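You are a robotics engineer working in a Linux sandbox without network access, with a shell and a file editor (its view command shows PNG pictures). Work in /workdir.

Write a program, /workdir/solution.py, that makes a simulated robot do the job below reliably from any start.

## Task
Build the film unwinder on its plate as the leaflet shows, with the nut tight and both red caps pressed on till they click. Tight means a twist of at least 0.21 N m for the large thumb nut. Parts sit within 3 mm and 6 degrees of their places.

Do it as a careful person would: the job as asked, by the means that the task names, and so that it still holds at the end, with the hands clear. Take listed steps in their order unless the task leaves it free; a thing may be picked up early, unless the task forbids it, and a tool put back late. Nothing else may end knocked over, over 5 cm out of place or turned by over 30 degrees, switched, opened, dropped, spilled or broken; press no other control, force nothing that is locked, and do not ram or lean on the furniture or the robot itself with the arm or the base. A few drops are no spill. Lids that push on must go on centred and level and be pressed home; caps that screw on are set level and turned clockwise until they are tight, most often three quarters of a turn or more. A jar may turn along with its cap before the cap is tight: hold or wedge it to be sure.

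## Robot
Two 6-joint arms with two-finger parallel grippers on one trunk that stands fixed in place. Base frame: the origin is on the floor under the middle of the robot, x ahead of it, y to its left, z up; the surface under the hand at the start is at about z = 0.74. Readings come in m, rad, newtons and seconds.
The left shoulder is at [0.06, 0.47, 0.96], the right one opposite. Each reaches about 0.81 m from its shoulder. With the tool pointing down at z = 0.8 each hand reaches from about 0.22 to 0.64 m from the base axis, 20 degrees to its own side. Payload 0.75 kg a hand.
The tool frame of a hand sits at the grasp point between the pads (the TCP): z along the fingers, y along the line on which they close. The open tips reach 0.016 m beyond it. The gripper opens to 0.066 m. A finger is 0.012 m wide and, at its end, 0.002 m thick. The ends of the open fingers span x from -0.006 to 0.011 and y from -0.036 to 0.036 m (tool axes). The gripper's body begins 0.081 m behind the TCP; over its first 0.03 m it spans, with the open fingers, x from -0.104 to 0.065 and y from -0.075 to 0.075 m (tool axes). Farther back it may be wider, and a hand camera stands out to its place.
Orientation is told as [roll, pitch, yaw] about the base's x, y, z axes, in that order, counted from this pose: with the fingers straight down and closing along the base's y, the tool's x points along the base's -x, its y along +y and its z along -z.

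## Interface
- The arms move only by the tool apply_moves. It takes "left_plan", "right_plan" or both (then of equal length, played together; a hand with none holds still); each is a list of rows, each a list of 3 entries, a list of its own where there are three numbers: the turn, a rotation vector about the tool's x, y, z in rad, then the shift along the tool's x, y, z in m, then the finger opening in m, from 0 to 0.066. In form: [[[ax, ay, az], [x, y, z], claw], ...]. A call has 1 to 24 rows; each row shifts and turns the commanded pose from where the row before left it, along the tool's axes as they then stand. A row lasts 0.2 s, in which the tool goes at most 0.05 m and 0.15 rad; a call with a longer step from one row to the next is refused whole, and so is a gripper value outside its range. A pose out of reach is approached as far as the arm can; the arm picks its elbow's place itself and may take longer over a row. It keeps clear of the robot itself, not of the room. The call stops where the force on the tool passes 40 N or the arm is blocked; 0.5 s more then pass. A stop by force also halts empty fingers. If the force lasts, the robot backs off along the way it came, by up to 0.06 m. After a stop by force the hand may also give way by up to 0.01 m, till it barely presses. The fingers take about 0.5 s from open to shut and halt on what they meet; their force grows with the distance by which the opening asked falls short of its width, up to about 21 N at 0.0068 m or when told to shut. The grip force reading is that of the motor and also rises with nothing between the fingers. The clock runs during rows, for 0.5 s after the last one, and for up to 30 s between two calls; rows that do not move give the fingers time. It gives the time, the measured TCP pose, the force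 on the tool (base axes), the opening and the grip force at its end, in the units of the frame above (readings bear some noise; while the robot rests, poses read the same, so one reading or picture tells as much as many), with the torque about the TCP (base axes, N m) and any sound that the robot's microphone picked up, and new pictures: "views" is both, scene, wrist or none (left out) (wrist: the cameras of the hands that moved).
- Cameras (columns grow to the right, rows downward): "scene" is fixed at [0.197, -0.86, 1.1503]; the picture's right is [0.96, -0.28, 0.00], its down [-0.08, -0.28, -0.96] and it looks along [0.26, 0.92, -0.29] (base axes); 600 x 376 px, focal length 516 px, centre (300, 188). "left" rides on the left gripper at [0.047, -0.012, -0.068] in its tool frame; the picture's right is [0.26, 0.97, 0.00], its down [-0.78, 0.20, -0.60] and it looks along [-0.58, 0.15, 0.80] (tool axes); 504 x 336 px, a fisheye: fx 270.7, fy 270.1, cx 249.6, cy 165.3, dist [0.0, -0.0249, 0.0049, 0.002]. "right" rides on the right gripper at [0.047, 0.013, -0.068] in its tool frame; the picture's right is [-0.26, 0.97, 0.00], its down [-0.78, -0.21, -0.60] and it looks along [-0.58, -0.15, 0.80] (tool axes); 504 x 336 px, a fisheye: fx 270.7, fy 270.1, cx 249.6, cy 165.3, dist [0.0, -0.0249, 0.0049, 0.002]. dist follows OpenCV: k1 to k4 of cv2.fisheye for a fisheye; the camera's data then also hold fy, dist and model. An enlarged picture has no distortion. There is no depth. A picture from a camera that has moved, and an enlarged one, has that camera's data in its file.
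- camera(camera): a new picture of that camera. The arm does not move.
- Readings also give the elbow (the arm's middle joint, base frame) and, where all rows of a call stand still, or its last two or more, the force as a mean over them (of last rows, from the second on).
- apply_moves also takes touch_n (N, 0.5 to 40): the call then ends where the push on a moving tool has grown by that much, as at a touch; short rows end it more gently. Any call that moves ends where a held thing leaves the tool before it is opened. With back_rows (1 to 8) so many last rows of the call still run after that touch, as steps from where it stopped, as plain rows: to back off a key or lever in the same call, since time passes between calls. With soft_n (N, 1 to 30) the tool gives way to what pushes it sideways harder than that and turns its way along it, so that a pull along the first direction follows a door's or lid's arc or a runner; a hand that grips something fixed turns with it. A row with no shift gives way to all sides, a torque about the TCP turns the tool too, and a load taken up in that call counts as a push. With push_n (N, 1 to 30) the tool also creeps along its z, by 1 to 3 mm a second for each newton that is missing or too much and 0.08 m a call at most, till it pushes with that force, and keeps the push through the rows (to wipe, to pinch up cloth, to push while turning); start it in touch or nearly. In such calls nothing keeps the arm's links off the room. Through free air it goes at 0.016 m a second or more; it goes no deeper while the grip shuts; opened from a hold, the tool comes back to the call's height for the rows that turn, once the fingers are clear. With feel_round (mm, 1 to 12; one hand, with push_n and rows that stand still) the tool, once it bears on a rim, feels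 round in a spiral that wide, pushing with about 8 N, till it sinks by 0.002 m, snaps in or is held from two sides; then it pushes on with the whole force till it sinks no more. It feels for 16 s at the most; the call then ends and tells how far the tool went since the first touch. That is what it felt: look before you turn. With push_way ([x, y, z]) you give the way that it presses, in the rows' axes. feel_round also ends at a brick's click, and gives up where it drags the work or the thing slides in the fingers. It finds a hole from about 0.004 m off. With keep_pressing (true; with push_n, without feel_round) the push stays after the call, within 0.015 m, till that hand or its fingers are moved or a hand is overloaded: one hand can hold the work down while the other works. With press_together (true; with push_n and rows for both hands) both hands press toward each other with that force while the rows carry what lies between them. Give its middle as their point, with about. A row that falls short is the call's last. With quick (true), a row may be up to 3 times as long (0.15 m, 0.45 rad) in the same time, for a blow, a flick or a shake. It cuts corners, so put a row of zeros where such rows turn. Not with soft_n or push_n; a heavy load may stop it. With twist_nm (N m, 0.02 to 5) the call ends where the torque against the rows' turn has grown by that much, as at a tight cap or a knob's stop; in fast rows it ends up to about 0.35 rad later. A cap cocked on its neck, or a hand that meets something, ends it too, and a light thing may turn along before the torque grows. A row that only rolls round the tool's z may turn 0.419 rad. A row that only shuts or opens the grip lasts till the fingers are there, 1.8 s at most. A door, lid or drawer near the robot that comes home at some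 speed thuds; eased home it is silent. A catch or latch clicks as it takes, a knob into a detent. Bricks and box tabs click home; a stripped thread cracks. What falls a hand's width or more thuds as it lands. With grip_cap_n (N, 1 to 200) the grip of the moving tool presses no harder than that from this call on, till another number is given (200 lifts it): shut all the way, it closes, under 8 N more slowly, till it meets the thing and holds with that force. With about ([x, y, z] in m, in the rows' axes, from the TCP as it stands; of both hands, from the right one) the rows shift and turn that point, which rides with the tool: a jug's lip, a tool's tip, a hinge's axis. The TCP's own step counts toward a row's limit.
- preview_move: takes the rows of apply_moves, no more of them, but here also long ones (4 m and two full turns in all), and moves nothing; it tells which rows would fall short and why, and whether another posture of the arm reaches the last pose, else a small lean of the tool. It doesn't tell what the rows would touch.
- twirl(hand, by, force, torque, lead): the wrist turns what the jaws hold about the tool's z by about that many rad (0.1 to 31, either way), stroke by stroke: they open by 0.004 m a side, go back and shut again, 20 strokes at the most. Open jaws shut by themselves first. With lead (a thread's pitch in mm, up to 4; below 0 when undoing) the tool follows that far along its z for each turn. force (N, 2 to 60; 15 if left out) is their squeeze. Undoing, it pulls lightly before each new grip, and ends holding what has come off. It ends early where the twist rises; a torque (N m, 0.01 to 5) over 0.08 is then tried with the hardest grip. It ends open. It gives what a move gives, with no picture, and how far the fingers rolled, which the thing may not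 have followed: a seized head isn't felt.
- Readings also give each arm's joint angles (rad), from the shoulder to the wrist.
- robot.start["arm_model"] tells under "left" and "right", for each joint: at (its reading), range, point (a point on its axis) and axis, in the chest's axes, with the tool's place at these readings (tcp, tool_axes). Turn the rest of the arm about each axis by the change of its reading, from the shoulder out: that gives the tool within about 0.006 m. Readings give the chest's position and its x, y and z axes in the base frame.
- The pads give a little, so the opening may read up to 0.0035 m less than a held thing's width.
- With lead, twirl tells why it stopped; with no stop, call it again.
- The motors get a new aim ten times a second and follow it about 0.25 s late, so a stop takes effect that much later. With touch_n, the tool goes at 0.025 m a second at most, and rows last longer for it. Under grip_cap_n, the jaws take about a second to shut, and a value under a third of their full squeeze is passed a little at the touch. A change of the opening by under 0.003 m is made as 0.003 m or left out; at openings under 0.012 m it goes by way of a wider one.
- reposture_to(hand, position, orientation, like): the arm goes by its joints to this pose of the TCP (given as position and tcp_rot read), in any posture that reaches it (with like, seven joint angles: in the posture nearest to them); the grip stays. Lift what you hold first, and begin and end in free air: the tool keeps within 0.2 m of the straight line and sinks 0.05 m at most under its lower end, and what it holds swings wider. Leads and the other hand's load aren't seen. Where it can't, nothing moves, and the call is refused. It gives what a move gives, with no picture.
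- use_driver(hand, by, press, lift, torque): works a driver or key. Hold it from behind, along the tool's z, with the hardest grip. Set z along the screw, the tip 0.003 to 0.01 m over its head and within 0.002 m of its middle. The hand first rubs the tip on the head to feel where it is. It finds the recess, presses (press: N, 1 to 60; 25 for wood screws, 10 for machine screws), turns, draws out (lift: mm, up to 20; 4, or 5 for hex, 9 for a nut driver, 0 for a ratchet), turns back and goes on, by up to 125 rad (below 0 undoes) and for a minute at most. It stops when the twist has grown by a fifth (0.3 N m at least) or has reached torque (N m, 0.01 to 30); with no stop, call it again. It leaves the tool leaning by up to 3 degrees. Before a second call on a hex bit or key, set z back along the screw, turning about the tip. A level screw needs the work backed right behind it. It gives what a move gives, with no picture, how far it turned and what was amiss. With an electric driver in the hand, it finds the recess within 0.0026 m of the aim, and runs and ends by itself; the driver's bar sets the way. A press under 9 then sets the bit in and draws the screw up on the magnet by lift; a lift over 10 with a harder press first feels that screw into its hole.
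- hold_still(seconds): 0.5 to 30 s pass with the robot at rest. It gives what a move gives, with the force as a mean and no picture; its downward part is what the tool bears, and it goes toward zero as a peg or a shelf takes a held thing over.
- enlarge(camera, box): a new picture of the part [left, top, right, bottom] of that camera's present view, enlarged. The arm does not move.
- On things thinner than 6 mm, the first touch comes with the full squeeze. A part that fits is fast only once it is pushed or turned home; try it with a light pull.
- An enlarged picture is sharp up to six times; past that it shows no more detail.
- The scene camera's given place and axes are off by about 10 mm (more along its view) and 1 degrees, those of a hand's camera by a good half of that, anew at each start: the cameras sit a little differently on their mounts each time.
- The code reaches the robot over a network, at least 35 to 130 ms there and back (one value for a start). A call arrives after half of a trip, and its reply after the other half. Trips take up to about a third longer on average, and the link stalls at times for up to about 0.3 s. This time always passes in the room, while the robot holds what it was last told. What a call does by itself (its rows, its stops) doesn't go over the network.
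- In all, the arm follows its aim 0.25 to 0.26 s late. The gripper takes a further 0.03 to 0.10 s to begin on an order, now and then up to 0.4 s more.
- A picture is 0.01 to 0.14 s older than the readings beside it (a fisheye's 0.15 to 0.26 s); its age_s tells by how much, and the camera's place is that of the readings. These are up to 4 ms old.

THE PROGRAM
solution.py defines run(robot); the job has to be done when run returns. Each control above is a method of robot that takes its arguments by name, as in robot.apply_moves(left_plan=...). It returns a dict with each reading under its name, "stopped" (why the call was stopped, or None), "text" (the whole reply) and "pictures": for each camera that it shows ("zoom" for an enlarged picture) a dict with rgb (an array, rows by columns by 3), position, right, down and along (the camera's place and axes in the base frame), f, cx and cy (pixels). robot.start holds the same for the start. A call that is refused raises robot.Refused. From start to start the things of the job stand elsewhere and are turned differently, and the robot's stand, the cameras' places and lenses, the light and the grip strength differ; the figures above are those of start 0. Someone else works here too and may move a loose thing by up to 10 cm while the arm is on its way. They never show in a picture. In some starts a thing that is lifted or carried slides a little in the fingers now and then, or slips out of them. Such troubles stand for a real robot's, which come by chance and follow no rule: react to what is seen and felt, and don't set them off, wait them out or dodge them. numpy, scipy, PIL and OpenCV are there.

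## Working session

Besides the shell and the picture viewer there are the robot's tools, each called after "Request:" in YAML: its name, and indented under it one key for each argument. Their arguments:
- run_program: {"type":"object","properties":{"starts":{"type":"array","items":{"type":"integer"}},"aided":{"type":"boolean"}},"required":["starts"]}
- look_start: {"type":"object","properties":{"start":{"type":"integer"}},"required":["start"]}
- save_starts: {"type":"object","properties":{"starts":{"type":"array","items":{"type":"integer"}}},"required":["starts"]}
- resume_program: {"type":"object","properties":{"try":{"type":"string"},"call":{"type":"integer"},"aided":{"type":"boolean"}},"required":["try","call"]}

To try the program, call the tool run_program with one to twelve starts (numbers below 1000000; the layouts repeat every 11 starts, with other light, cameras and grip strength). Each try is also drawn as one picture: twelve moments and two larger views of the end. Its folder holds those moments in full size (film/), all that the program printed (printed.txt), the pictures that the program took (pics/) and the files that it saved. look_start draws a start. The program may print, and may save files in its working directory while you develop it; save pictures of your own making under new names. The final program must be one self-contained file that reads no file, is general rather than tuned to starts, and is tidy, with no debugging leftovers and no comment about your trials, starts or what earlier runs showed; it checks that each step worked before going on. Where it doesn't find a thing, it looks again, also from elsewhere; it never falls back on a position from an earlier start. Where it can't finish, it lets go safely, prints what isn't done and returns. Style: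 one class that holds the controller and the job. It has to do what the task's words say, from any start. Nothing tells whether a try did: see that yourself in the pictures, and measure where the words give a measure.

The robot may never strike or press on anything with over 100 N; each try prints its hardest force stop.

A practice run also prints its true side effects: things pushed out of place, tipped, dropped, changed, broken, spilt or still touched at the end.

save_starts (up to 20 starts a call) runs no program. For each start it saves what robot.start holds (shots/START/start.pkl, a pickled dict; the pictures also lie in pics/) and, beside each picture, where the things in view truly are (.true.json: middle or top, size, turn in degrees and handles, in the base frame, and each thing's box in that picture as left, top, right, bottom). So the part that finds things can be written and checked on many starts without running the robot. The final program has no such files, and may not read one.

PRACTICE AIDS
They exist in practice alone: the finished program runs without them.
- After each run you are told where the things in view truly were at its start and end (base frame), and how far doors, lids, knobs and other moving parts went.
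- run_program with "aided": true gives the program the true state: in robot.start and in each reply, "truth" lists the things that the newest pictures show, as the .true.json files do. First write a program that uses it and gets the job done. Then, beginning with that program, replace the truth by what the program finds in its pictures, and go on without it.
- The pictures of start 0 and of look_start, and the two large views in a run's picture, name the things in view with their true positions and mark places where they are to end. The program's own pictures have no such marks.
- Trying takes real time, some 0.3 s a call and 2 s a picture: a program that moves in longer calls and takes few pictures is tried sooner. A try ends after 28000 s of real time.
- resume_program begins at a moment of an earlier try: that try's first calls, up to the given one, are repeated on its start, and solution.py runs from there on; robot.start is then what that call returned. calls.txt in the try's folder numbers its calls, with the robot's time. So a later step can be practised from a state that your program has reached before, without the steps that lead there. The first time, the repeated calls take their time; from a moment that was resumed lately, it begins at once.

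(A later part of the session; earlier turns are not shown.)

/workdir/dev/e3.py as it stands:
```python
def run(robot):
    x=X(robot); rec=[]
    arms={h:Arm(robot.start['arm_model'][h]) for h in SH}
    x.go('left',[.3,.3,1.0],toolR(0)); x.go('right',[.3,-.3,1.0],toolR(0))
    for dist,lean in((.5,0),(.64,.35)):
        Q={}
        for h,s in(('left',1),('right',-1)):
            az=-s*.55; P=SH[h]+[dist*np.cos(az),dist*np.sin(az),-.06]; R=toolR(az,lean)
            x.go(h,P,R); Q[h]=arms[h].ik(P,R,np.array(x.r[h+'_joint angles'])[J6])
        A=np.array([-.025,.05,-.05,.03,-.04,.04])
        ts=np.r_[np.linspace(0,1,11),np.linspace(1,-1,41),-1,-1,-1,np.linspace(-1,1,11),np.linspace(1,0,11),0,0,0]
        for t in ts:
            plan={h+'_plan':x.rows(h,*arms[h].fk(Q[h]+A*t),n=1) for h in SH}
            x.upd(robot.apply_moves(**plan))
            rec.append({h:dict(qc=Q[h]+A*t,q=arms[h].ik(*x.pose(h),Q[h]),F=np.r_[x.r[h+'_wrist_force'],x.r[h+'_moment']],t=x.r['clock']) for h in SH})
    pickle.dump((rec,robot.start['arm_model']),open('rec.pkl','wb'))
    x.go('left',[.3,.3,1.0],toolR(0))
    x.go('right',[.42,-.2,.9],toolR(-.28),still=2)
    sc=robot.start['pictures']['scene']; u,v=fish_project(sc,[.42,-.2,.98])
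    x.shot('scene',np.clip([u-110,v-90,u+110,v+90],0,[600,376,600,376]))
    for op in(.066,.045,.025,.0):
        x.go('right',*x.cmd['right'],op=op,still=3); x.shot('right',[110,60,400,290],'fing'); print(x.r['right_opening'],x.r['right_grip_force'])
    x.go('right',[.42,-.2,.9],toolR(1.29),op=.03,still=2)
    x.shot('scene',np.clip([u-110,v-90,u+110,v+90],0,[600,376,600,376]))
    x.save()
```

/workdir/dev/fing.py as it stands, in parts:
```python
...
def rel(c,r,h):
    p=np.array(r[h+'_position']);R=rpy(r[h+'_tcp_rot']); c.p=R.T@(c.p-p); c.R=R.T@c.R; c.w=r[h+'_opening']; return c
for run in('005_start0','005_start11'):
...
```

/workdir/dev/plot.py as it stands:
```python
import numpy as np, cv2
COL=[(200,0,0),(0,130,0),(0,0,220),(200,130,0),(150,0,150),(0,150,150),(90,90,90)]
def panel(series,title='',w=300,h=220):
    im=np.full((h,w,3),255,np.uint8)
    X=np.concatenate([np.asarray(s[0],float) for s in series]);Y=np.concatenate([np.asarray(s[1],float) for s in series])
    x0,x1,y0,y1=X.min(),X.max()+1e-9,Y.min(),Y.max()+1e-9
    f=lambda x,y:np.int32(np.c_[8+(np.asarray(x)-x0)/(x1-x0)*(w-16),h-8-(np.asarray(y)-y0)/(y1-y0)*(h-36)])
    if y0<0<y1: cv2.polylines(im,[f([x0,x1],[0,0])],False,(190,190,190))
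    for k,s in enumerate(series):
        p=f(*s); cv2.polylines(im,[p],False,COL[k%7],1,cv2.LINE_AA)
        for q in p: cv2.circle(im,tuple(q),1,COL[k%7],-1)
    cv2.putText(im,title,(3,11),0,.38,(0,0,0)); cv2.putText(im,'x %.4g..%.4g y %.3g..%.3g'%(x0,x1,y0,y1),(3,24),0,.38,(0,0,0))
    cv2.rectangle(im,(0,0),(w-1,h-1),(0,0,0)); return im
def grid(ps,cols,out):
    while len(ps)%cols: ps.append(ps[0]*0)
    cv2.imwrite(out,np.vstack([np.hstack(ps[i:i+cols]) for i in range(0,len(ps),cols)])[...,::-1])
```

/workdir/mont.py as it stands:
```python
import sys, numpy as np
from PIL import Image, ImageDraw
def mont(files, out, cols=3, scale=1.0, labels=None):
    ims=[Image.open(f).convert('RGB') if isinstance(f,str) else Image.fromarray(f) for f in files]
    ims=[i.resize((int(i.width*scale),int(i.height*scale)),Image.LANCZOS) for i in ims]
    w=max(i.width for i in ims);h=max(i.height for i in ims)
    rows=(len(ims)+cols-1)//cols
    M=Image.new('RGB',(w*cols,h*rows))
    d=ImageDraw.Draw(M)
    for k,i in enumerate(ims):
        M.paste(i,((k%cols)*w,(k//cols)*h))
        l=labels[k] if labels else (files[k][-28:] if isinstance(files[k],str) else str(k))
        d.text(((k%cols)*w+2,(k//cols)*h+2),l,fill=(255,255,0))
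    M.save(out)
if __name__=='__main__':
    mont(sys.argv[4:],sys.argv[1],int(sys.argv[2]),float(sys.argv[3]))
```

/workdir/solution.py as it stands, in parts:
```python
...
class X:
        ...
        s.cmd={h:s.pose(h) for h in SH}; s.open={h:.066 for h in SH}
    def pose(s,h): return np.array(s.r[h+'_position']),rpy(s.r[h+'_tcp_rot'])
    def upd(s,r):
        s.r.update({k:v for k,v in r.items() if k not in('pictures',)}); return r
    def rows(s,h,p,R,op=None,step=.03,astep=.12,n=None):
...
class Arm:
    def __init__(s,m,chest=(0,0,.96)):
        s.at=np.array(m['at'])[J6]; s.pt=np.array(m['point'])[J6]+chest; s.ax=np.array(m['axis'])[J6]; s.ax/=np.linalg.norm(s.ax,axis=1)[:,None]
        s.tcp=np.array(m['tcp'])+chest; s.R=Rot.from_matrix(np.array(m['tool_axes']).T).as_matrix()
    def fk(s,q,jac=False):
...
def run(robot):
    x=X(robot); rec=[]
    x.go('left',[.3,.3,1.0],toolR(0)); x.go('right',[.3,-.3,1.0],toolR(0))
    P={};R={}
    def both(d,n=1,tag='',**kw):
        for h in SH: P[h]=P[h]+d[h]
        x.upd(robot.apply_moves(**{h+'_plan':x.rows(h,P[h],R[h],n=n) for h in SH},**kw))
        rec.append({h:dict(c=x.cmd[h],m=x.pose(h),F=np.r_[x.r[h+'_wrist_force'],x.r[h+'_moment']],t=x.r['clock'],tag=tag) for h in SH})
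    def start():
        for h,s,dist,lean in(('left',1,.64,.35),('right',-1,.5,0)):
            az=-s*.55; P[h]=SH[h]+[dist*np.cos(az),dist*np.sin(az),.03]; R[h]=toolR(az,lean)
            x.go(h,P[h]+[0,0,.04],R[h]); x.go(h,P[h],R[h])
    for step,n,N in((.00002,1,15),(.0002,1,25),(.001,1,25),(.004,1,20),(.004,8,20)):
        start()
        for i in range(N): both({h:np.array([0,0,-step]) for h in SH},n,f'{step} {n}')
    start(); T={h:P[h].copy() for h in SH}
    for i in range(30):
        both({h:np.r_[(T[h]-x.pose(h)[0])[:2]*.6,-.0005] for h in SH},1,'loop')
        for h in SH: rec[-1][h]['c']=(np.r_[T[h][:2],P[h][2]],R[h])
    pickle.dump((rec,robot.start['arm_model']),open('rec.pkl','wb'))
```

View /workdir/v/a.png

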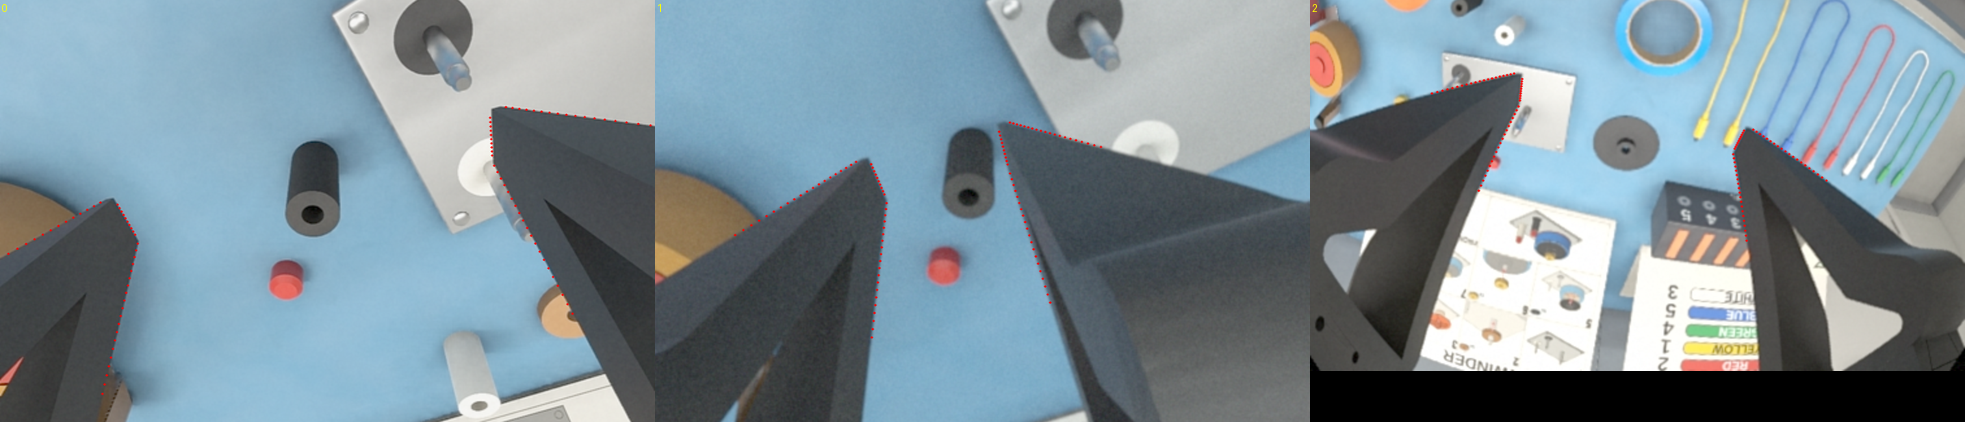

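```bash
mkdir -p /workdir/src && cd /workdir
cat > src/a_head.py <<'EOF'
"""Builds the film unwinder on its plate, in the order of the leaflet.

Each arm first calibrates its joints and its camera against the plate and its own fingertips. Every part is
then found, measured between the fingers, threaded onto its post under closed-loop control, and checked.
Poses are 4x4 matrices, lengths metres, angles radians.
"""
from types import SimpleNamespace

import cv2
import numpy as np

MM = 1e-3
UP = np.array([0.0, 0.0, 1.0])
TABLE = 0.74

# The plate, in its own frame: origin in the middle of its top, y towards the spindle.
PLATE_HALF = (59.15 * MM, 91.1 * MM)
PLATE_THICKNESS = 8 * MM
SPINDLE_AT = (0.0, 35 * MM)
POSTS_AT = ((-33 * MM, -62 * MM), (33 * MM, -62 * MM))
MARK_RADIUS = 15 * MM

# The arm.
HANDS = ("left", "right")
JOINTS = [0, 1, 3, 4, 5, 6]                    # the joints that move, among the seven that are read
SHOULDER = 1
WRIST_TO_TCP = 0.2
LONGEST_REACH = 0.592                          # shoulder to wrist
PLAY = np.array([2.2, 16.0, 4.0, 2.0, 3.0, 3.0]) * 1e-3      # half the dead band that friction gives each joint
DOWNWARD = np.diag([-1.0, 1.0, -1.0])
FULL_OPENING = 0.066

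# A finger, in the tool frame: its tip, and how its sides spread with the distance behind the tip.
TIP_X = (-3.0 * MM, 6.8 * MM)
TIP_Z = 15.9 * MM
TIP_THICKNESS = 2 * MM
SPREAD_BACK, SPREAD_FRONT, SPREAD_OUT, SPREAD_IN = 0.353, 0.207, 0.417, 0.096

# Spread of an arm's unknowns: joint offsets, sag under gravity, place and turn of the camera on its mount.
CALIBRATION_SPREAD = np.r_[[0.04] * 6, 0.03, 0.03, 0.03, 0.05, 0.05, [0.007] * 3, [0.007] * 3]

EOF
cat > src/b_geom.py <<'EOF'

# ---------------------------------------------------------------------------------------------- geometry

def rotation(vector):
    return cv2.Rodrigues(np.asarray(vector, float))[0]


def rotation_vector(matrix):
    skew = np.array([matrix[2, 1] - matrix[1, 2], matrix[0, 2] - matrix[2, 0], matrix[1, 0] - matrix[0, 1]]) / 2
    sine = np.linalg.norm(skew)
    return skew * np.arctan2(sine, (np.trace(matrix) - 1) / 2) / sine if sine > 1e-12 else skew


def pose(position=(0, 0, 0), axes=np.eye(3)):
    result = np.eye(4)
    result[:3, :3], result[:3, 3] = axes, position
    return result


def inverse(frame):
    return pose(-frame[:3, :3].T @ frame[:3, 3], frame[:3, :3].T)


def carried(frame, points):
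    """Points of a frame, in the frame that it is given in."""
    return np.asarray(points) @ frame[:3, :3].T + frame[:3, 3]


def nudged(frame, step):
    """The frame shifted by step[:3] and turned about its own origin by step[3:]."""
    return pose(frame[:3, 3] + step[:3], rotation(step[3:]) @ frame[:3, :3])


def gap(goal, frame):
    """The step that nudges the frame onto the goal."""
    return np.r_[goal[:3, 3] - frame[:3, 3], rotation_vector(goal[:3, :3] @ frame[:3, :3].T)]


def raised(frame, height):
    return pose(frame[:3, 3] + height * UP, frame[:3, :3])


def tool_axes(heading, lean):
    """Fingers that close level and lean from straight down towards the heading."""
    return rotation(heading * UP) @ rotation([0, -lean, 0]) @ DOWNWARD


def holding(point, axes, place):
    """The tool pose with these axes that brings a point of the tool to a place."""
    return pose(np.asarray(place) - axes @ point, axes)


def bearing(vector):
    return np.arctan2(vector[1], vector[0])


def unit(vectors):
    return vectors / np.maximum(np.linalg.norm(vectors, axis=-1, keepdims=True), 1e-12)


def slope(function, x, step=1e-6):
    """Value and Jacobian of a function."""
    value = function(x)
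    return value, np.array([function(x + step * row) - value for row in np.eye(len(x))]).T / step


def forward(arm, angles):
    """Tool pose for joint angles, with the joints' axes and a point on each."""
    chain, axes, points = np.eye(4), np.empty((6, 3)), np.empty((6, 3))
    for i in range(6):
        axes[i], points[i] = chain[:3, :3] @ arm.axes[i], carried(chain, arm.points[i])
        turn = rotation(arm.axes[i] * (angles[i] - arm.rest[i]))
        chain = chain @ pose(arm.points[i] - turn @ arm.points[i], turn)
    return chain @ arm.rest_tool, axes, points


def jacobian(axes, points, place):
    return np.r_[np.cross(axes, place - points).T, axes.T]


def solve_joints(model, goal, angles):
    """Joint angles, near the given ones, at which model(angles) puts the tool at the goal."""
    for _ in range(40):
        tool, axes, points = model(angles)
        miss = gap(goal, tool)
        if np.abs(miss).max() < 1e-6:
            break
        matrix = jacobian(axes, points, tool[:3, 3])
        step = np.linalg.solve(matrix.T @ matrix + 1e-6 * np.eye(6), matrix.T @ miss)
        angles = angles + step / max(1.0, np.abs(step).max() / 0.3)
    return angles


def deflected(arm, angles, calibration):
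    """Like forward(), for the true arm: its joints are offset and sag under the hand's weight."""
    tool, axes, points = forward(arm, angles)
    levers = -np.cross(axes, carried(tool, (0, 0, -0.1)) - points)[:, 2]
    return forward(arm, angles + calibration[:6] + np.r_[0, calibration[6:11]] * levers)

EOF
cat > src/c_edges.py <<'EOF'

# ------------------------------------------------------------------------------------ fitting models to edges

def project(view, points):
    local = carried(inverse(view.camera), points)
    return local[..., :2] / np.maximum(local[..., 2:], 1e-4) * view.focal + view.centre


def sample(image, pixels, outside=0):
    grid = np.float32(pixels - 0.5)
    return cv2.remap(image, grid[..., 0], grid[..., 1], cv2.INTER_LINEAR, borderValue=outside)


def brightness(colour):
    return (colour[..., 0] + colour[..., 1] + colour[..., 2]) / 3


def blueness(colour):
    return (colour[..., 2] - colour[..., 0]) / (brightness(colour) + 20)


def line_edge(start, end, outward, count, test):
    """An edge is its sample points, their tangents, their outward sides and a test of the colours across it."""
    start, end = np.asarray(start, float), np.asarray(end, float)
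    points = start + (end - start) * (np.arange(count)[:, None] + 0.5) / count
    return points, np.tile(unit(end - start), (count, 1)), np.tile(np.asarray(outward, float), (count, 1)), test


def arc_edge(middle, radius, count, test, first=0.0, last=2 * np.pi):
    angles = first + (last - first) * (np.arange(count) + 0.5) / count
    outward = np.c_[np.cos(angles), np.sin(angles), np.zeros(count)]
    return np.asarray(middle) + radius * outward, np.cross(UP, outward), outward, test


def facing_arc(middle, radius, eye):
    """First and last angle of the side of an upright cylinder that faces the eye."""
    towards = eye[:2] - np.asarray(middle)[:2]
    half = np.arccos(min(radius / max(np.linalg.norm(towards), 1e-9), 1.0))
    return bearing(towards) - half, bearing(towards) + half


def flank_edges(middle, radius, low, high, eye, count, test):
    """The two outlines of an upright cylinder."""
    first, last = facing_arc(middle, radius, eye)
    edges = []
    for angle in (first, last) if last - first > 1 else ():
        outward = np.array([np.cos(angle), np.sin(angle), 0])
        foot = np.r_[middle[:2], 0] + radius * outward
        edges.append(line_edge(foot + low * UP, foot + high * UP, outward, count, test))
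    return edges


def plate_edges(eye, black_side, bare=True):
    """The plate's outline and marks, and the posts' flanks while they are bare."""
    def outline(inner, outer):
        return (blueness(inner) < 0.22) & (brightness(inner) > 50) & (blueness(outer) > blueness(inner) + 0.22)

    def darker(inner, outer):
        return (brightness(inner) < 0.8 * brightness(outer)) & (np.abs(blueness(outer)) < 0.22)

    def lighter(inner, outer):
        ratio = brightness(outer) / (brightness(inner) + 1)
        return (ratio < 0.96) & (ratio > 0.5) & (np.abs(blueness(outer)) < 0.22)

    edges = []
    for axis, sign in ((0, -1), (0, 1), (1, -1), (1, 1)):
        outward, along = sign * np.eye(3)[axis], PLATE_HALF[1 - axis] * np.eye(3)[1 - axis]
        bevel = 1.7 * MM if eye @ outward > PLATE_HALF[axis] else 0.55 * MM
        middle = outward * PLATE_HALF[axis] - bevel * UP
        edges.append(line_edge(middle - along, middle + along, outward, 36 - 12 * axis, outline))
    if black_side is not None:
        for side, at in enumerate(POSTS_AT):
            edges.append(arc_edge((*at, 0), MARK_RADIUS, 36, darker if side == black_side else lighter))
            if bare:
                edges += flank_edges(at, 3.95 * MM, 3 * MM, 42 * MM, eye, 8, darker)
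        if bare:
            edges += flank_edges(SPINDLE_AT, 5.95 * MM, 3 * MM, 47 * MM, eye, 14, darker)
    return edges


def finger_edges(opening):
    def outline(inner, outer):
        return (brightness(inner) < 80) & (brightness(outer) > brightness(inner) + 25)

    edges, length = [], 28 * MM
    for side in (-1, 1):
        back, front = (np.array([x, side * opening / 2, TIP_Z]) for x in TIP_X)
        corner = front + (0, side * TIP_THICKNESS, 0)
        edges += [line_edge(back + (MM, 0, 0), front - (MM, 0, 0), (0, -0.3 * side, 1), 10, outline),
                  line_edge(back, back + length * np.array([-SPREAD_BACK, side * SPREAD_IN, -1]),
                            (-0.3, -side, 0), 20, outline),
                  line_edge(corner, corner + length * np.array([SPREAD_FRONT, side * SPREAD_OUT, -1]),
                            (1, 0.3 * side, 0.5), 20, outline)]
    return edges


def behind_fingers(view, points, margin=0.7 * MM):
    """Which points the camera's own fingers hide."""
    shape = points.shape[:-1]
    to_tool = inverse(view.tool)
    eye = carried(to_tool, view.camera[:3, 3])
    rays = carried(to_tool, points.reshape(-1, 3)) - eye
    hidden = np.zeros(len(rays), bool)
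    for side in (-1, 1):
        half = view.opening / 2
        faces = np.array([(0, 0, 1, TIP_Z), (0, 0, -1, 0.085),
                          (1, 0, SPREAD_FRONT, TIP_X[1] + SPREAD_FRONT * TIP_Z),
                          (-1, 0, SPREAD_BACK, SPREAD_BACK * TIP_Z - TIP_X[0]),
                          (0, side, SPREAD_OUT, half + TIP_THICKNESS + SPREAD_OUT * TIP_Z),
                          (0, -side, -SPREAD_IN, -half - SPREAD_IN * TIP_Z)])
        closing = rays @ faces[:, :3].T
        crossing = (faces[:, 3] + margin - faces[:, :3] @ eye) / np.where(closing == 0, 1e-12, closing)
        enter = np.where(closing < 0, crossing, 0).max(axis=1)
        hidden |= enter < np.minimum(np.where(closing >= 0, crossing, 1).min(axis=1), 1)
    return hidden.reshape(shape)


def behind_cylinder(eye, points, radius, low, high):
    """Which points an upright cylinder about the origin hides from the eye."""
    rays = points - eye
    square = np.maximum((rays[..., :2] ** 2).sum(axis=-1), 1e-12)
    nearest = -(rays[..., :2] @ eye[:2]) / square
    inside = nearest ** 2 - (eye[:2] @ eye[:2] - radius ** 2) / square
    half = np.sqrt(np.maximum(inside, 0))
    rise = np.where(rays[..., 2] == 0, 1e-12, rays[..., 2])
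    levels = np.array([(low - eye[2]) / rise, (high - eye[2]) / rise])
    enter = np.maximum(np.maximum(nearest - half, levels.min(axis=0)), 0)
    return (inside > 0) & (enter < np.minimum(np.minimum(nearest + half, levels.max(axis=0)), 1))


def match_edges(view, frame, edges, span, hidden):
    """Searches across each visible sample of the edges, span pixels either way, for the edge in the picture."""
    matches, offsets = [], np.arange(-span, span + 1)
    for local, tangents, outward, test in edges:
        points = carried(frame, local)
        pixels = project(view, points)
        normals = unit(project(view, carried(frame, local + 1e-4 * tangents)) - pixels)[:, ::-1] * (1, -1)
        outwards = project(view, carried(frame, local + 1e-4 * outward)) - pixels
        normals *= np.where((normals * outwards).sum(axis=1) < 0, -1, 1)[:, None]
        visible = (pixels > 4).all(axis=1) & (pixels < np.array(view.image.shape[1::-1]) - 4).all(axis=1)
        visible &= ~hidden(points)
        if not visible.any():
            continue
        local, pixels, normals = local[visible], pixels[visible], normals[visible]
        probes = pixels[:, None] + normals[:, None] * np.arange(-span - 3, span + 4)[:, None]
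        colours = sample(view.image, np.clip(probes, 0.5, np.array(view.image.shape[1::-1]) - 0.5))
        contrast = np.linalg.norm(colours[:, 2:] - colours[:, :-2], axis=2)
        before, here, after = contrast[:, 1:-3], contrast[:, 2:-2], contrast[:, 3:-1]
        merit = here * ((here >= before) & (here >= after) & test(colours[:, :-6], colours[:, 6:]))
        merit *= np.exp(-0.5 * (offsets / (0.8 * span)) ** 2)
        best = (np.arange(len(local)), merit.argmax(axis=1))
        fraction = 0.5 * (before - after)[best] / np.minimum((before + after - 2 * here)[best], -1e-6)
        matches.append((local, pixels + normals * (offsets[best[1]] + fraction)[:, None], normals, merit[best] > 4))
    if not matches:
        return np.zeros((0, 3)), np.zeros((0, 2)), np.zeros((0, 2)), np.zeros(0, bool)
    return [np.concatenate(column) for column in zip(*matches)]


def fit_model(view, edges_for, guess, spread, spans, hidden):
    """Moves a rigid model from its guessed frame onto the picture's edges, coarse to fine.

    Gives the frame, what the picture tells of it (inverse covariance), and how many and what share of the
    visible samples lie on an edge.
    """
    frame, prior = guess, np.diag(1 / np.square(spread))
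    fit = SimpleNamespace(frame=guess, information=np.zeros((6, 6)), count=0, share=0.0)
    for span in spans:
        eye = carried(inverse(frame), view.camera[:3, 3])
        local, pixels, normals, found = match_edges(view, frame, edges_for(eye), span, hidden)
        if found.sum() < 8:
            return SimpleNamespace(frame=guess, information=np.zeros((6, 6)), count=0, share=0.0)
        local, pixels, normals = local[found], pixels[found], normals[found]
        for scale in np.maximum(span / np.array([2, 3, 5, 7, 7]), 0.5):
            misses, matrix = slope(lambda step: ((project(view, carried(nudged(frame, step), local)) - pixels)
                                                 * normals).sum(axis=1), np.zeros(6))
            weighted = matrix.T / (scale ** 2 + misses ** 2) / 4
            fit.information = weighted @ matrix
            frame = nudged(frame, np.linalg.solve(fit.information + prior,
                                                  prior @ gap(guess, frame) - weighted @ misses))
        fit.frame, fit.count = frame, int((np.abs(misses) < max(1.2, view.focal / 500)).sum())
        fit.share = fit.count / len(found)
    return fit

EOF
cat > src/d_maps.py <<'EOF'

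# ------------------------------------------------------------------------------------------ finding things

def bench_map(view, area, height, cell):
    """The picture laid flat on a level plane: colours, and where the picture shows that plane at all."""
    xs, ys = np.arange(area[0], area[1], cell), np.arange(area[2], area[3], cell)
    points = np.dstack([*np.meshgrid(xs, ys, indexing="ij"), np.full((len(xs), len(ys)), height)])
    pixels = project(view, points)
    seen = (pixels > 1).all(axis=2) & (pixels < np.array(view.image.shape[1::-1]) - 1).all(axis=2)
    seen[seen] = ~behind_fingers(view, points[seen], 3 * MM)
    return sample(view.image, np.clip(pixels, -9, 9999)), seen


def mean_under(kernel, mask, seen):
    """Mean of a mask under a kernel at every cell, and the share of the kernel that is seen there."""
    kernel = np.float32(kernel) / kernel.sum()
    share = cv2.filter2D(np.float32(seen), -1, kernel, borderType=cv2.BORDER_CONSTANT)
    total = cv2.filter2D(np.float32(mask * seen), -1, kernel, borderType=cv2.BORDER_CONSTANT)
    return total / np.maximum(share, 1e-3), share


def find_plate(view, area, cell=4 * MM):
    """Best place for a grey rectangle of the plate's size on the blue bench: score and frame."""
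    colours, seen = bench_map(view, area, TABLE + PLATE_THICKNESS, cell)
    grey = (np.abs(blueness(colours)) < 0.22) & (brightness(colours) > 60)
    bench = blueness(colours) > 0.3
    xs, ys = np.meshgrid(*[np.arange(-35, 36) * cell] * 2, indexing="ij")
    best = (0.0, None)
    for heading in np.radians(np.arange(-90, 90, 5)):
        beyond = np.maximum(np.abs(xs * np.cos(heading) + ys * np.sin(heading)) - PLATE_HALF[0],
                            np.abs(ys * np.cos(heading) - xs * np.sin(heading)) - PLATE_HALF[1])
        inner, share = mean_under(beyond < 0, grey, seen)
        outer, _ = mean_under((beyond > 0) & (beyond < 20 * MM), bench, seen)
        score = inner * outer * np.minimum(share / 0.8, 1)
        i, j = np.unravel_index(score.argmax(), score.shape)
        if score[i, j] > best[0]:
            best = (score[i, j], pose((area[0] + i * cell, area[2] + j * cell, TABLE + PLATE_THICKNESS),
                                      rotation(heading * UP)))
    return best


def find_black_mark(view, plate):
    """The plate's frame turned so that the posts lie at its -y end, and which of them has the black mark."""
    choices = []
    for frame in (plate, plate @ pose(axes=rotation(np.pi * UP))):
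        for side, at in enumerate(POSTS_AT):
            ring = carried(frame, arc_edge((*at, 0), 0.65 * MARK_RADIUS, 24, None)[0])
            shown = ring[~behind_fingers(view, ring, 4 * MM)]
            if len(shown) > 12:
                choices.append((np.median(brightness(sample(view.image, project(view, shown)[None]))), frame, side))
    choices.sort(key=lambda choice: choice[0])
    if len(choices) < 3 or choices[0][0] > 0.65 * choices[1][0]:
        return None, None
    return choices[0][1:]

EOF
cat > src/e_ctrl.py <<'EOF'

class UnwinderBuilder:
    """The controller of both arms and the job that they do."""

    def __init__(self, robot):
        self.robot = robot
        self.reading = robot.start
        self.arms = {hand: self.make_arm(hand) for hand in HANDS}
        self.sounds = []
        self.plate = None
        self.black_side = None
        self.sightings = []
        self.setup()

    # ------------------------------------------------------------------------------------------- readings

    def make_arm(self, hand):
        start = self.robot.start
        model = start["arm_model"][hand]
        chest = pose(start["chest position"], np.array(start["chest axes"]).T)
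        arm = SimpleNamespace(hand=hand, rest=np.array(model["at"])[JOINTS], limits=np.array(model["range"])[JOINTS])
        arm.points = carried(chest, np.array(model["point"])[JOINTS])
        arm.axes = unit(np.array(model["axis"])[JOINTS] @ chest[:3, :3].T)
        arm.rest_tool = chest @ pose(model["tcp"], self.squared(np.array(model["tool_axes"]).T))
        arm.shoulder = arm.points[SHOULDER]
        arm.calibration = np.zeros(len(CALIBRATION_SPREAD))
        arm.mount = inverse(self.read_tool(arm)) @ self.read_camera(start["pictures"][hand])
        arm.angles = arm.rest
        self.read_joints(arm)
        arm.aim, arm.way, arm.opening = arm.angles.copy(), np.zeros(6), FULL_OPENING
        arm.calibrated, arm.load = False, None
        return arm

    @staticmethod
    def squared(axes):
        left, _, right = np.linalg.svd(axes)
        return left @ right

    def read_tool(self, arm):
        roll, pitch, yaw = self.reading[arm.hand + "_tcp_rot"]
        axes = rotation([0, 0, yaw]) @ rotation([0, pitch, 0]) @ rotation([roll, 0, 0]) @ DOWNWARD
        return pose(self.reading[arm.hand + "_position"], axes)

    def read_camera(self, picture):
        axes = np.array([picture["right"], picture["down"], picture["along"]]).T
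        return pose(picture["position"], self.squared(axes))

    def read_joints(self, arm):
        """The joint angles, from the pose reading, which is finer than their own."""
        coarse = np.array(self.reading[arm.hand + "_joint angles"])[JOINTS]
        arm.angles = solve_joints(lambda angles: forward(arm, angles), self.read_tool(arm), coarse)

    def width(self, arm):
        return self.reading[arm.hand + "_opening"]

    def tool(self, arm):
        """Where the tool truly is."""
        return deflected(arm, arm.angles, arm.calibration)[0]

    def joints_for(self, arm, goal, near):
        return solve_joints(lambda angles: deflected(arm, angles, arm.calibration), goal, near)

    # --------------------------------------------------------------------------------------------- motion

    def send(self, arm, aims, opening=None):
        """Commands a series of joint aims, one row each unless a step is too long. False if the arm stopped."""
        if opening is not None:
            arm.opening = float(np.clip(opening, 0, FULL_OPENING))
        rows, last = [], forward(arm, arm.aim)[0]
        for aim in aims:
            goal = forward(arm, aim)[0]
            step = gap(goal, last)
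            only_roll = np.abs(aim - arm.aim)[:5].max() < 1e-9
            count = int(max(np.linalg.norm(step[:3]) / 0.049, np.linalg.norm(step[3:]) / (0.3 if only_roll else 0.148)))
            for _ in range(count + 1):
                part = step / (count + 1)
                rows.append([(part[3:] @ last[:3, :3]).tolist(), (part[:3] @ last[:3, :3]).tolist(), arm.opening])
                last = nudged(last, part)
            arm.aim, last = aim, goal
        for first in range(0, len(rows), 24):
            self.reading = self.robot.apply_moves(**{arm.hand + "_plan": rows[first:first + 24]})
            self.hear()
            for each in self.arms.values():
                self.read_joints(each)
            if self.reading["stopped"]:
                arm.aim, arm.way = arm.angles.copy(), np.zeros(6)
                return False
        return True

    def hear(self):
        pass

    def follow(self, arm, path, opening=None, lead_limits=None):
        """Takes the joints along a path of angles; where one turns round, its aim jumps across its dead band."""
        aims, aim, last = [], arm.aim, arm.angles
        for angles in path:
            way = np.where(np.abs(angles - last) > 4e-4, np.sign(angles - last), arm.way)
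            aim = aim + angles - last + PLAY * (way - arm.way)
            if lead_limits is not None:
                aim = np.clip(aim, angles + lead_limits[0], angles + lead_limits[1])
            aims.append(np.clip(aim, np.maximum(arm.limits[:, 0], [-9, -9, 0.5, -9, -9, -9]), arm.limits[:, 1]))
            arm.way, last = way, angles
        return self.send(arm, aims, opening)

    def within_reach(self, arm, goal):
        """The goal, drawn in towards the shoulder as far as the arm's length demands."""
        wrist = carried(goal, (0, 0, -WRIST_TO_TCP)) - arm.shoulder
        excess = np.linalg.norm(wrist[:2]) - np.sqrt(LONGEST_REACH ** 2 - wrist[2] ** 2)
        return nudged(goal, np.r_[-max(excess, 0) * unit(wrist[:2]), 0, 0, 0, 0])

    def glide(self, arm, goals, pace=0.035, opening=None):
        """Moves the tool through the goals on straight lines, at most pace a row, easing in and out."""
        path, tool, angles = [], self.tool(arm), arm.angles
        for goal in goals:
            step = gap(goal, tool)
            count = int(max(np.linalg.norm(step[:3]) / pace, np.linalg.norm(step[3:]) / 0.12) * 1.2) + 1
            for share in np.arange(1, count + 1) / count:
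                eased = share - 0.2 * np.sin(2 * np.pi * share) / (2 * np.pi)
                angles = self.joints_for(arm, self.within_reach(arm, nudged(tool, step * eased)), angles)
                path.append(angles)
            tool = goal
        return self.follow(arm, path, opening)

    def miss(self, arm, goal, point):
        """How far a point of the tool, and the tool's axes, are from where the goal puts them."""
        return gap(goal @ pose(point), self.tool(arm) @ pose(point))

    def correct(self, arm, miss, point, lead_limits=None):
        """One small step that takes out a miss, above all its sideways part, sparing joints a turn round."""
        tool, axes, points = deflected(arm, arm.angles, arm.calibration)
        weights = 1 / np.array([0.2 * MM, 0.2 * MM, 1.0 * MM, 0.006, 0.006, 0.02])
        matrix = jacobian(axes, points, carried(tool, point)) * weights[:, None]
        free = np.ones(6, bool)
        for _ in range(3):
            step = np.zeros(6)
            step[free] = np.linalg.solve(matrix[:, free].T @ matrix[:, free] + 400 * np.eye(free.sum()),
                                         matrix[:, free].T @ (miss * weights))
            futile = (step * arm.way < 0) & (np.abs(step) < 0.3 * PLAY)
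            if not futile.any():
                break
            free &= ~futile
        return self.follow(arm, [arm.angles + step], lead_limits=lead_limits)

    def settle(self, arm, goal, point, sideways=0.4 * MM, height=1.5 * MM, tries=12):
        """Closes in on a goal until a point of the tool is within the tolerances."""
        for _ in range(tries):
            miss = self.miss(arm, goal, point)
            if np.linalg.norm(miss[:2]) < sideways and abs(miss[2]) < height and np.linalg.norm(miss[3:5]) < 0.015:
                return True
            self.correct(arm, 0.7 * miss, point)
        return False

    def set_opening(self, arm, opening):
        self.send(arm, [arm.aim] * 2, opening)

    # ---------------------------------------------------------------------------------- pictures, calibration

    def look(self, arm, box):
        """An enlarged picture by the arm's camera, with the camera's true place."""
        picture = self.robot.enlarge(camera=arm.hand, box=[int(value) for value in box])["pictures"]["zoom"]
        read = self.read_camera(picture) @ inverse(arm.mount)
        view = SimpleNamespace(arm=arm, image=cv2.GaussianBlur(np.float32(picture["rgb"]), (0, 0), 0.8),
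                               focal=picture["f"], centre=np.array([picture["cx"], picture["cy"]]),
                               angles=solve_joints(lambda angles: forward(arm, angles), read, arm.angles),
                               opening=self.width(arm))
        return self.locate(view)

    @staticmethod
    def true_mount(arm, calibration):
        return nudged(arm.mount, calibration[11:])

    def locate(self, view):
        view.tool = deflected(view.arm, view.angles, view.arm.calibration)[0]
        view.camera = view.tool @ self.true_mount(view.arm, view.arm.calibration)
        return view

    def note_sighting(self, view, fit, of_plate):
        """Keeps a fit as evidence for the calibration."""
        turn = np.kron(np.eye(2), (np.eye(4) if of_plate else view.tool)[:3, :3])
        covariance = np.linalg.inv(turn.T @ fit.information @ turn + np.eye(6))
        floor = np.diag(np.square([0.2 * MM] * 3 + [0.001] * 3)) * (1 if of_plate else 4)
        self.sightings.append(SimpleNamespace(
            arm=view.arm, angles=view.angles, of_plate=of_plate, seen=inverse(view.camera) @ fit.frame,
            weight=np.linalg.cholesky(np.linalg.inv(covariance + floor)).T))

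    def sight_fingers(self, view):
        known = any(each.arm is view.arm and not each.of_plate for each in self.sightings)
        fit = fit_model(view, lambda eye: finger_edges(view.opening), view.tool, [0.007] * 3 + [0.007] * 3,
                        (8, 4, 3) if known else (60, 40, 20, 10, 5, 3), lambda points: np.zeros(len(points), bool))
        if fit.share > 0.5:
            self.note_sighting(view, fit, False)
            self.calibrate()
            self.locate(view)
        return fit.share > 0.5

    def sight_plate(self, view, guess, spans):
        fit = fit_model(view, lambda eye: plate_edges(eye, self.black_side, self.bare), guess,
                        [0.02] * 3 + [0.06] * 3, spans, lambda points: self.hidden(view, points))
        good = fit.share > 0.5 and fit.count > 50
        if good:
            self.note_sighting(view, fit, True)
            self.calibrate()
            self.locate(view)
        return good

    def calibrate(self):
        """Fits the plate's place and both arms' unknowns to all sightings so far."""
        size = len(CALIBRATION_SPREAD)
        for _ in range(3):
            plate = np.eye(4) if self.plate is None else self.plate
            unknowns = np.concatenate([np.zeros(4)] + [arm.calibration for arm in self.arms.values()])
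            unknowns[2] = 0 if self.plate is None else plate[2, 3] - TABLE - PLATE_THICKNESS
            normal = np.diag(1 / np.square(np.r_[1, 1, 0.005, 1, CALIBRATION_SPREAD, CALIBRATION_SPREAD]))
            pull = -normal @ unknowns
            for each in self.sightings:
                columns = np.r_[:4, 4 + size * HANDS.index(each.arm.hand) + np.arange(size)]
                miss, matrix = self.sighting_miss(each, plate)
                miss, matrix = each.weight @ miss, each.weight @ matrix
                trust = 1 / (1 + miss @ miss / 30)
                normal[np.ix_(columns, columns)] += trust * matrix.T @ matrix
                pull[columns] -= trust * matrix.T @ miss
            step = np.linalg.solve(normal, pull)
            if self.plate is not None:
                self.plate = nudged(plate, np.r_[step[:3], 0, 0, step[3]])
            for arm, change in zip(self.arms.values(), step[4:].reshape(2, size)):
                arm.calibration = arm.calibration + change

    def sighting_miss(self, sighting, plate):
        """By how much a sighting disagrees with the calibration, and how that changes with the unknowns."""
        arm = sighting.arm
        mount = self.true_mount(arm, arm.calibration)
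        tool, axes, points = deflected(arm, sighting.angles, arm.calibration)
        base = tool if sighting.of_plate else np.eye(4)
        camera = base @ mount
        seen = camera @ sighting.seen
        matrix = np.zeros((6, 4 + len(CALIBRATION_SPREAD)))
        matrix[:3, -6:-3] = base[:3, :3]
        matrix[:, -3:] = jacobian(base[:3, :3].T, camera[:3, 3], seen[:3, 3])
        if not sighting.of_plate:
            return gap(seen, np.eye(4)), matrix
        levers = -np.cross(axes, carried(tool, (0, 0, -0.1)) - points)[:, 2]
        matrix[[0, 1, 2, 5], [0, 1, 2, 3]] = -1
        matrix[:, 4:10] = jacobian(axes, points, seen[:3, 3])
        matrix[:, 10:15] = matrix[:, 5:10] * levers[1:]
        return gap(seen, plate), matrix
EOF
cat > dev/d1.py <<'EOF'

    def setup(self):
        self.bare = True
    def hidden(self, view, points):
        return behind_fingers(view, points)

import pickle, time
np.set_printoptions(linewidth=200, suppress=True, precision=2)
def run(robot):
    b = UnwinderBuilder(robot); views = []
    def look(arm, box, tag):
        v = b.look(arm, box); v.tag = tag; views.append(v); return v
    truth = {}
    try:
        area = (0.17, 0.72, -0.5, 0.4)
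        for arm, s in zip(b.arms.values(), (1, -1)):
            b.glide(arm, [pose((0.37, s * 0.15 - 0.05, 1.04), tool_axes(-s * 0.1, 0.12))])
        for arm in b.arms.values():
            v = look(arm, (70, 0, 430, 200), 'survey')
            print('fingers', b.sight_fingers(v), arm.calibration[11:] * 1e3)
            t = time.time(); score, guess = find_plate(v, area); print('plate', score, guess[:3, 3], time.time() - t)
            if score > 0.5:
                fit = fit_model(v, lambda eye: plate_edges(eye, None), guess, [0.02] * 3 + [0.06] * 3, (16, 8, 4), lambda p: behind_fingers(v, p))
                fr, side = find_black_mark(v, fit.frame); print(fit.share, side)
                if fr is not None:
                    if b.plate is None: b.plate, b.black_side = pose(np.r_[fr[:2, 3], .748], rotation(UP * bearing(fr[:3, 0]))), side
                    print(b.sight_plate(v, fr, (8, 4, 3)), b.plate[:3, 3] * 1e3)
        for arm, s in zip(b.arms.values(), (1, -1)):
            other = b.arms[HANDS[s > 0]]
            b.glide(other, [pose((0.27, -s * 0.33, 1.0), tool_axes(s * 0.3, 0))])
            az = bearing(b.plate[:3, 3] - arm.shoulder)
            for dh, lean, z, op in ((0, 0.0, .95, .066), (.5, .3, .9, .05), (0, .5, .88, .04), (-.5, .15, .92, .066), (0, .2, .87, .055), (0.2, 0.0, .88, .06), (0, .4, .93, .066)):
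                R = tool_axes(az + dh, lean); d = unit(R @ (-.22, 0, 1)); eye = b.plate[:3, 3] - d * (z + .06 - .748) / -d[2]
                g = holding(arm.mount[:3, 3], R, eye); g[2, 3] = z
                b.glide(arm, [g], opening=op)
                v = look(arm, (85, 0, 415, 240), 'cal'); b.sight_fingers(v)
                fit = fit_model(v, lambda eye: plate_edges(eye, b.black_side), b.plate, [0.02] * 3 + [0.06] * 3, (40, 20, 10, 5, 3), lambda p: behind_fingers(v, p))
                print(arm.hand, 'pred err', gap(fit.frame, b.plate) * 1e3, round(fit.share, 2), fit.count, b.sight_plate(v, fit.frame, (3,)), 'lead', (arm.aim - arm.angles) * 1e3, b.miss(arm, b.within_reach(arm, g), (0, 0, 0))[:3] * 1e3)
            print(arm.calibration * 1e3, b.plate[:3, 3] * 1e3)
            for t in robot.start['truth']:
                if not any(k in t['name'] for k in ('washer', 'hub', 'film', 'disc', 'roller', 'nut', 'cap')): continue
                P = np.array(t['centre'])
                if min(b.arms.values(), key=lambda a: np.linalg.norm(P - a.shoulder)) is not arm: continue
                lean = np.arcsin(np.clip((np.linalg.norm((P - arm.shoulder)[:2]) - .575) / .2, 0, .55))
                g = holding(np.array([.002, 0, .016]), tool_axes(bearing(P - arm.shoulder), lean), (P[0], P[1], .85))
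                b.glide(arm, [raised(b.tool(arm), .9 - b.tool(arm)[2, 3]), raised(g, .04), g], opening=.066)
                n0 = b.reading['clock']; ok = b.settle(arm, g, (0, 0, .016)); print(t['name'], 'settle', ok, round(b.reading['clock'] - n0, 1), b.miss(arm, g, (0, 0, .016)) * 1e3, 'lead', (arm.aim - arm.angles) * 1e3)
                cam = b.tool(arm) @ b.true_mount(arm, arm.calibration); l = carried(inverse(cam), P); th = np.arctan2(np.hypot(*l[:2]), l[2]); uv = 270 * th * unit(l[:2]) + (250, 165); w = 270 * (t['size'][0] / 2 + .022) / np.linalg.norm(l)
                v = look(arm, np.clip([uv[0] - w, uv[1] - w, uv[0] + w, uv[1] + w], 0, [504, 336] * 2), t['name']); v.truth = t
            b.glide(arm, [raised(b.tool(arm), .95 - b.tool(arm)[2, 3])])
    finally:
        for v in views: b.locate(v); v.image = np.uint8(v.image + .5)
        pickle.dump((views, b.plate, b.sightings, robot.start['truth']), open('views.pkl', 'wb'))
EOF
cat > make.sh <<'EOF'
#!/bin/bash
cd /workdir; cat src/*.py > solution.py; for d in "$@"; do cat dev/$d.py >> solution.py; done; python3 -m py_compile solution.py
EOF
chmod +x make.sh; ./make.sh d1
```

```text
(no output)
```

Request:
run_program:
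  starts: [0]
  aided: true

```text
start 0: the program ran to its end; ended at 120 s after 122 calls; force stops 0; side effects: none; picture: runs/007_start0/film.png
truly, at the start (base frame, m): brake washer middle [0.625, -0.157, 0.744], turned 161.0 degrees; roll hub middle [0.28, -0.224, 0.756], turned -105.0 degrees; guard film roll middle [0.322, 0.089, 0.755], turned -88.0 degrees; clamp disc middle [0.248, -0.064, 0.747], turned -46.0 degrees; black guide roller middle [0.474, -0.236, 0.762], turned -136.0 degrees; white guide roller middle [0.625, -0.223, 0.762], turned -103.0 degrees; large thumb nut middle [0.367, -0.096, 0.747], turned 87.0 degrees; red end cap middle [0.524, -0.284, 0.747], turned -118.0 degrees; red end cap middle [0.606, -0.048, 0.747], turned -147.0 degrees; yellow lead middle [0.326, 0.179, 0.743]; yellow plug middle [0.451, 0.157, 0.746], turned 90.0 degrees; yellow plug middle [0.451, 0.201, 0.746], turned 90.0 degrees; blue lead middle [0.326, 0.267, 0.743]; red tape gun middle [0.409, -0.421, 0.769], turned 10.0 degrees; blue plug middle [0.451, 0.245, 0.746], turned 90.0 degrees; blue plug middle [0.451, 0.289, 0.746], turned 90.0 degrees
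truly, at the end (base frame, m): brake washer middle [0.625, -0.157, 0.744], turned 161.0 degrees; roll hub middle [0.28, -0.224, 0.756], turned -105.0 degrees; guard film roll middle [0.322, 0.089, 0.755], turned -88.0 degrees; clamp disc middle [0.248, -0.064, 0.747], turned -46.0 degrees; black guide roller middle [0.474, -0.236, 0.762], turned -136.0 degrees; white guide roller middle [0.625, -0.223, 0.762], turned -103.0 degrees; large thumb nut middle [0.367, -0.096, 0.747], turned 87.0 degrees; red end cap middle [0.524, -0.284, 0.747], turned -118.0 degrees; red end cap middle [0.606, -0.048, 0.747], turned -147.0 degrees; unwinder leaflet middle [0.786, -0.14, 0.873], turned -91.0 degrees; red lead middle [0.326, 0.355, 0.743]; blue lead middle [0.326, 0.267, 0.743]; yellow lead middle [0.326, 0.179, 0.743]; yellow plug middle [0.451, 0.157, 0.746], turned 90.0 degrees; red plug middle [0.451, 0.333, 0.746], turned 90.0 degrees; blue plug middle [0.451, 0.289, 0.746], turned 90.0 degrees
truly, parts that move: brown carton left bottom flap turns from 90 (shut) to 0 (open) degrees: 0 at the start, 0 to 0 on the way, 0 at the end
67  7.22  1.39 17.91] 0.9 156 True lead [ -2.5  -23.07  16.77   3.45   1.32   5.65] [-2.11  3.67 -7.31]
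left pred err [ 1.57 -1.51  3.74 -9.89 -9.53 -1.62] 0.87 218 True lead [ -2.98 -43.55  26.81   5.02 -20.62  -5.74] [ 4.59 -4.4   7.8 ]
[  3.19 -23.27  10.71  10.   -37.88  55.59   2.47  88.69  23.8   99.64   0.   -10.04   2.61  16.49  -4.06  10.57   8.18] [ 481.54 -106.56  749.51]
guard film roll settle True 5.5 [ 0.14 -0.16  0.6  -5.41 -4.04 -1.47] lead [-1.19  8.6  -2.31  2.27 -4.93  0.84]
right pred err [ 2.62  1.85 -1.35  2.05  2.88  1.71] 0.88 221 True lead [ 1.64  2.78 -0.7  -0.89  2.25 -9.49] [-1.47 -6.66  9.53]
right pred err [ 0.11  0.61  1.23  6.28 -7.51  9.43] 0.86 204 True lead [ -2.8  -32.09   8.79   2.74  -6.81  -4.47] [0.37 1.06 4.92]
right pred err [  0.19   0.42  -0.09  -6.45  -2.63 -10.  ] 0.88 211 True lead [  5.36 -23.6    5.44 -16.5   -6.49  18.44] [ 1.39  1.32 -3.25]
right pred err [ 0.34 -0.59  0.98 -4.73  6.51 -8.61] 0.87 215 True lead [ 1.61  6.13 -5.07  1.87  3.64  5.55] [-0.1  -0.56  1.78]
right pred err [-0.1  -0.23 -0.25  1.9   2.15  8.51] 0.87 201 True lead [-2.66  6.85 10.58  4.39 -9.62 -9.38] [-1.46 -0.42 -2.43]
right pred err [-1.62 -1.87  0.6  -5.44  3.7   2.66] 0.86 188 True lead [  2.64   6.62  -3.24   0.86   3.52 -10.49] [0.37 1.24 0.55]
right pred err [-0.5  -0.67  0.62 -0.45 -0.79 -2.5 ] 0.87 220 True lead [  0.32 -19.15   4.59   0.91  -9.16   4.24] [ 0.57  1.83 -1.21]
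[  1.97  28.34 -15.   -14.    13.86  15.41 -30.1  -12.81   6.07 -51.26  -0.05  -3.21   1.13   7.34  -2.57   6.07  -4.55] [ 482.28 -103.48  747.54]
brake washer settle False 9.4 [ 0.53  0.53  1.5   1.07 -5.76  1.45] lead [  5.22   3.14  -1.28 -11.7    1.53   6.88]
roll hub settle True 8.0 [-0.02  0.02 -1.47 -2.96  3.81  3.17] lead [  4.02 -15.12   4.81   5.93  -4.07  -8.6 ]
clamp disc settle False 9.8 [-0.34  0.39  1.    5.09 -1.97  3.33] lead [ -3.05   0.25  10.49   7.46  -1.41 -12.12]
black guide roller settle True 4.9 [-0.02 -0.22 -0.67  1.12 -4.58  0.24] lead [ 1.22  3.13 -2.07 -6.95 -8.19  2.59]
white guide roller settle True 3.1 [-0.26 -0.07  1.38 -0.09 -2.37 -0.8 ] lead [ 2.5  -1.11 -3.05 -8.74 -0.38  0.31]
large thumb nut settle True 2.4 [ 0.    0.05  1.28  5.21 -1.92 -2.39] lead [-1.42  3.96  6.32  6.17  1.56 -4.71]
red end cap settle True 1.6 [ 0.38  0.11  0.47 -1.37 -4.62  0.67] lead [ -1.7    7.5   -6.43 -12.85  -0.86   3.52]
red end cap settle False 9.6 [-0.41 -1.15 -1.71 -7.02  6.65  1.72] lead [ -3.52 -36.8    1.32   1.93   2.14  -6.97]
```

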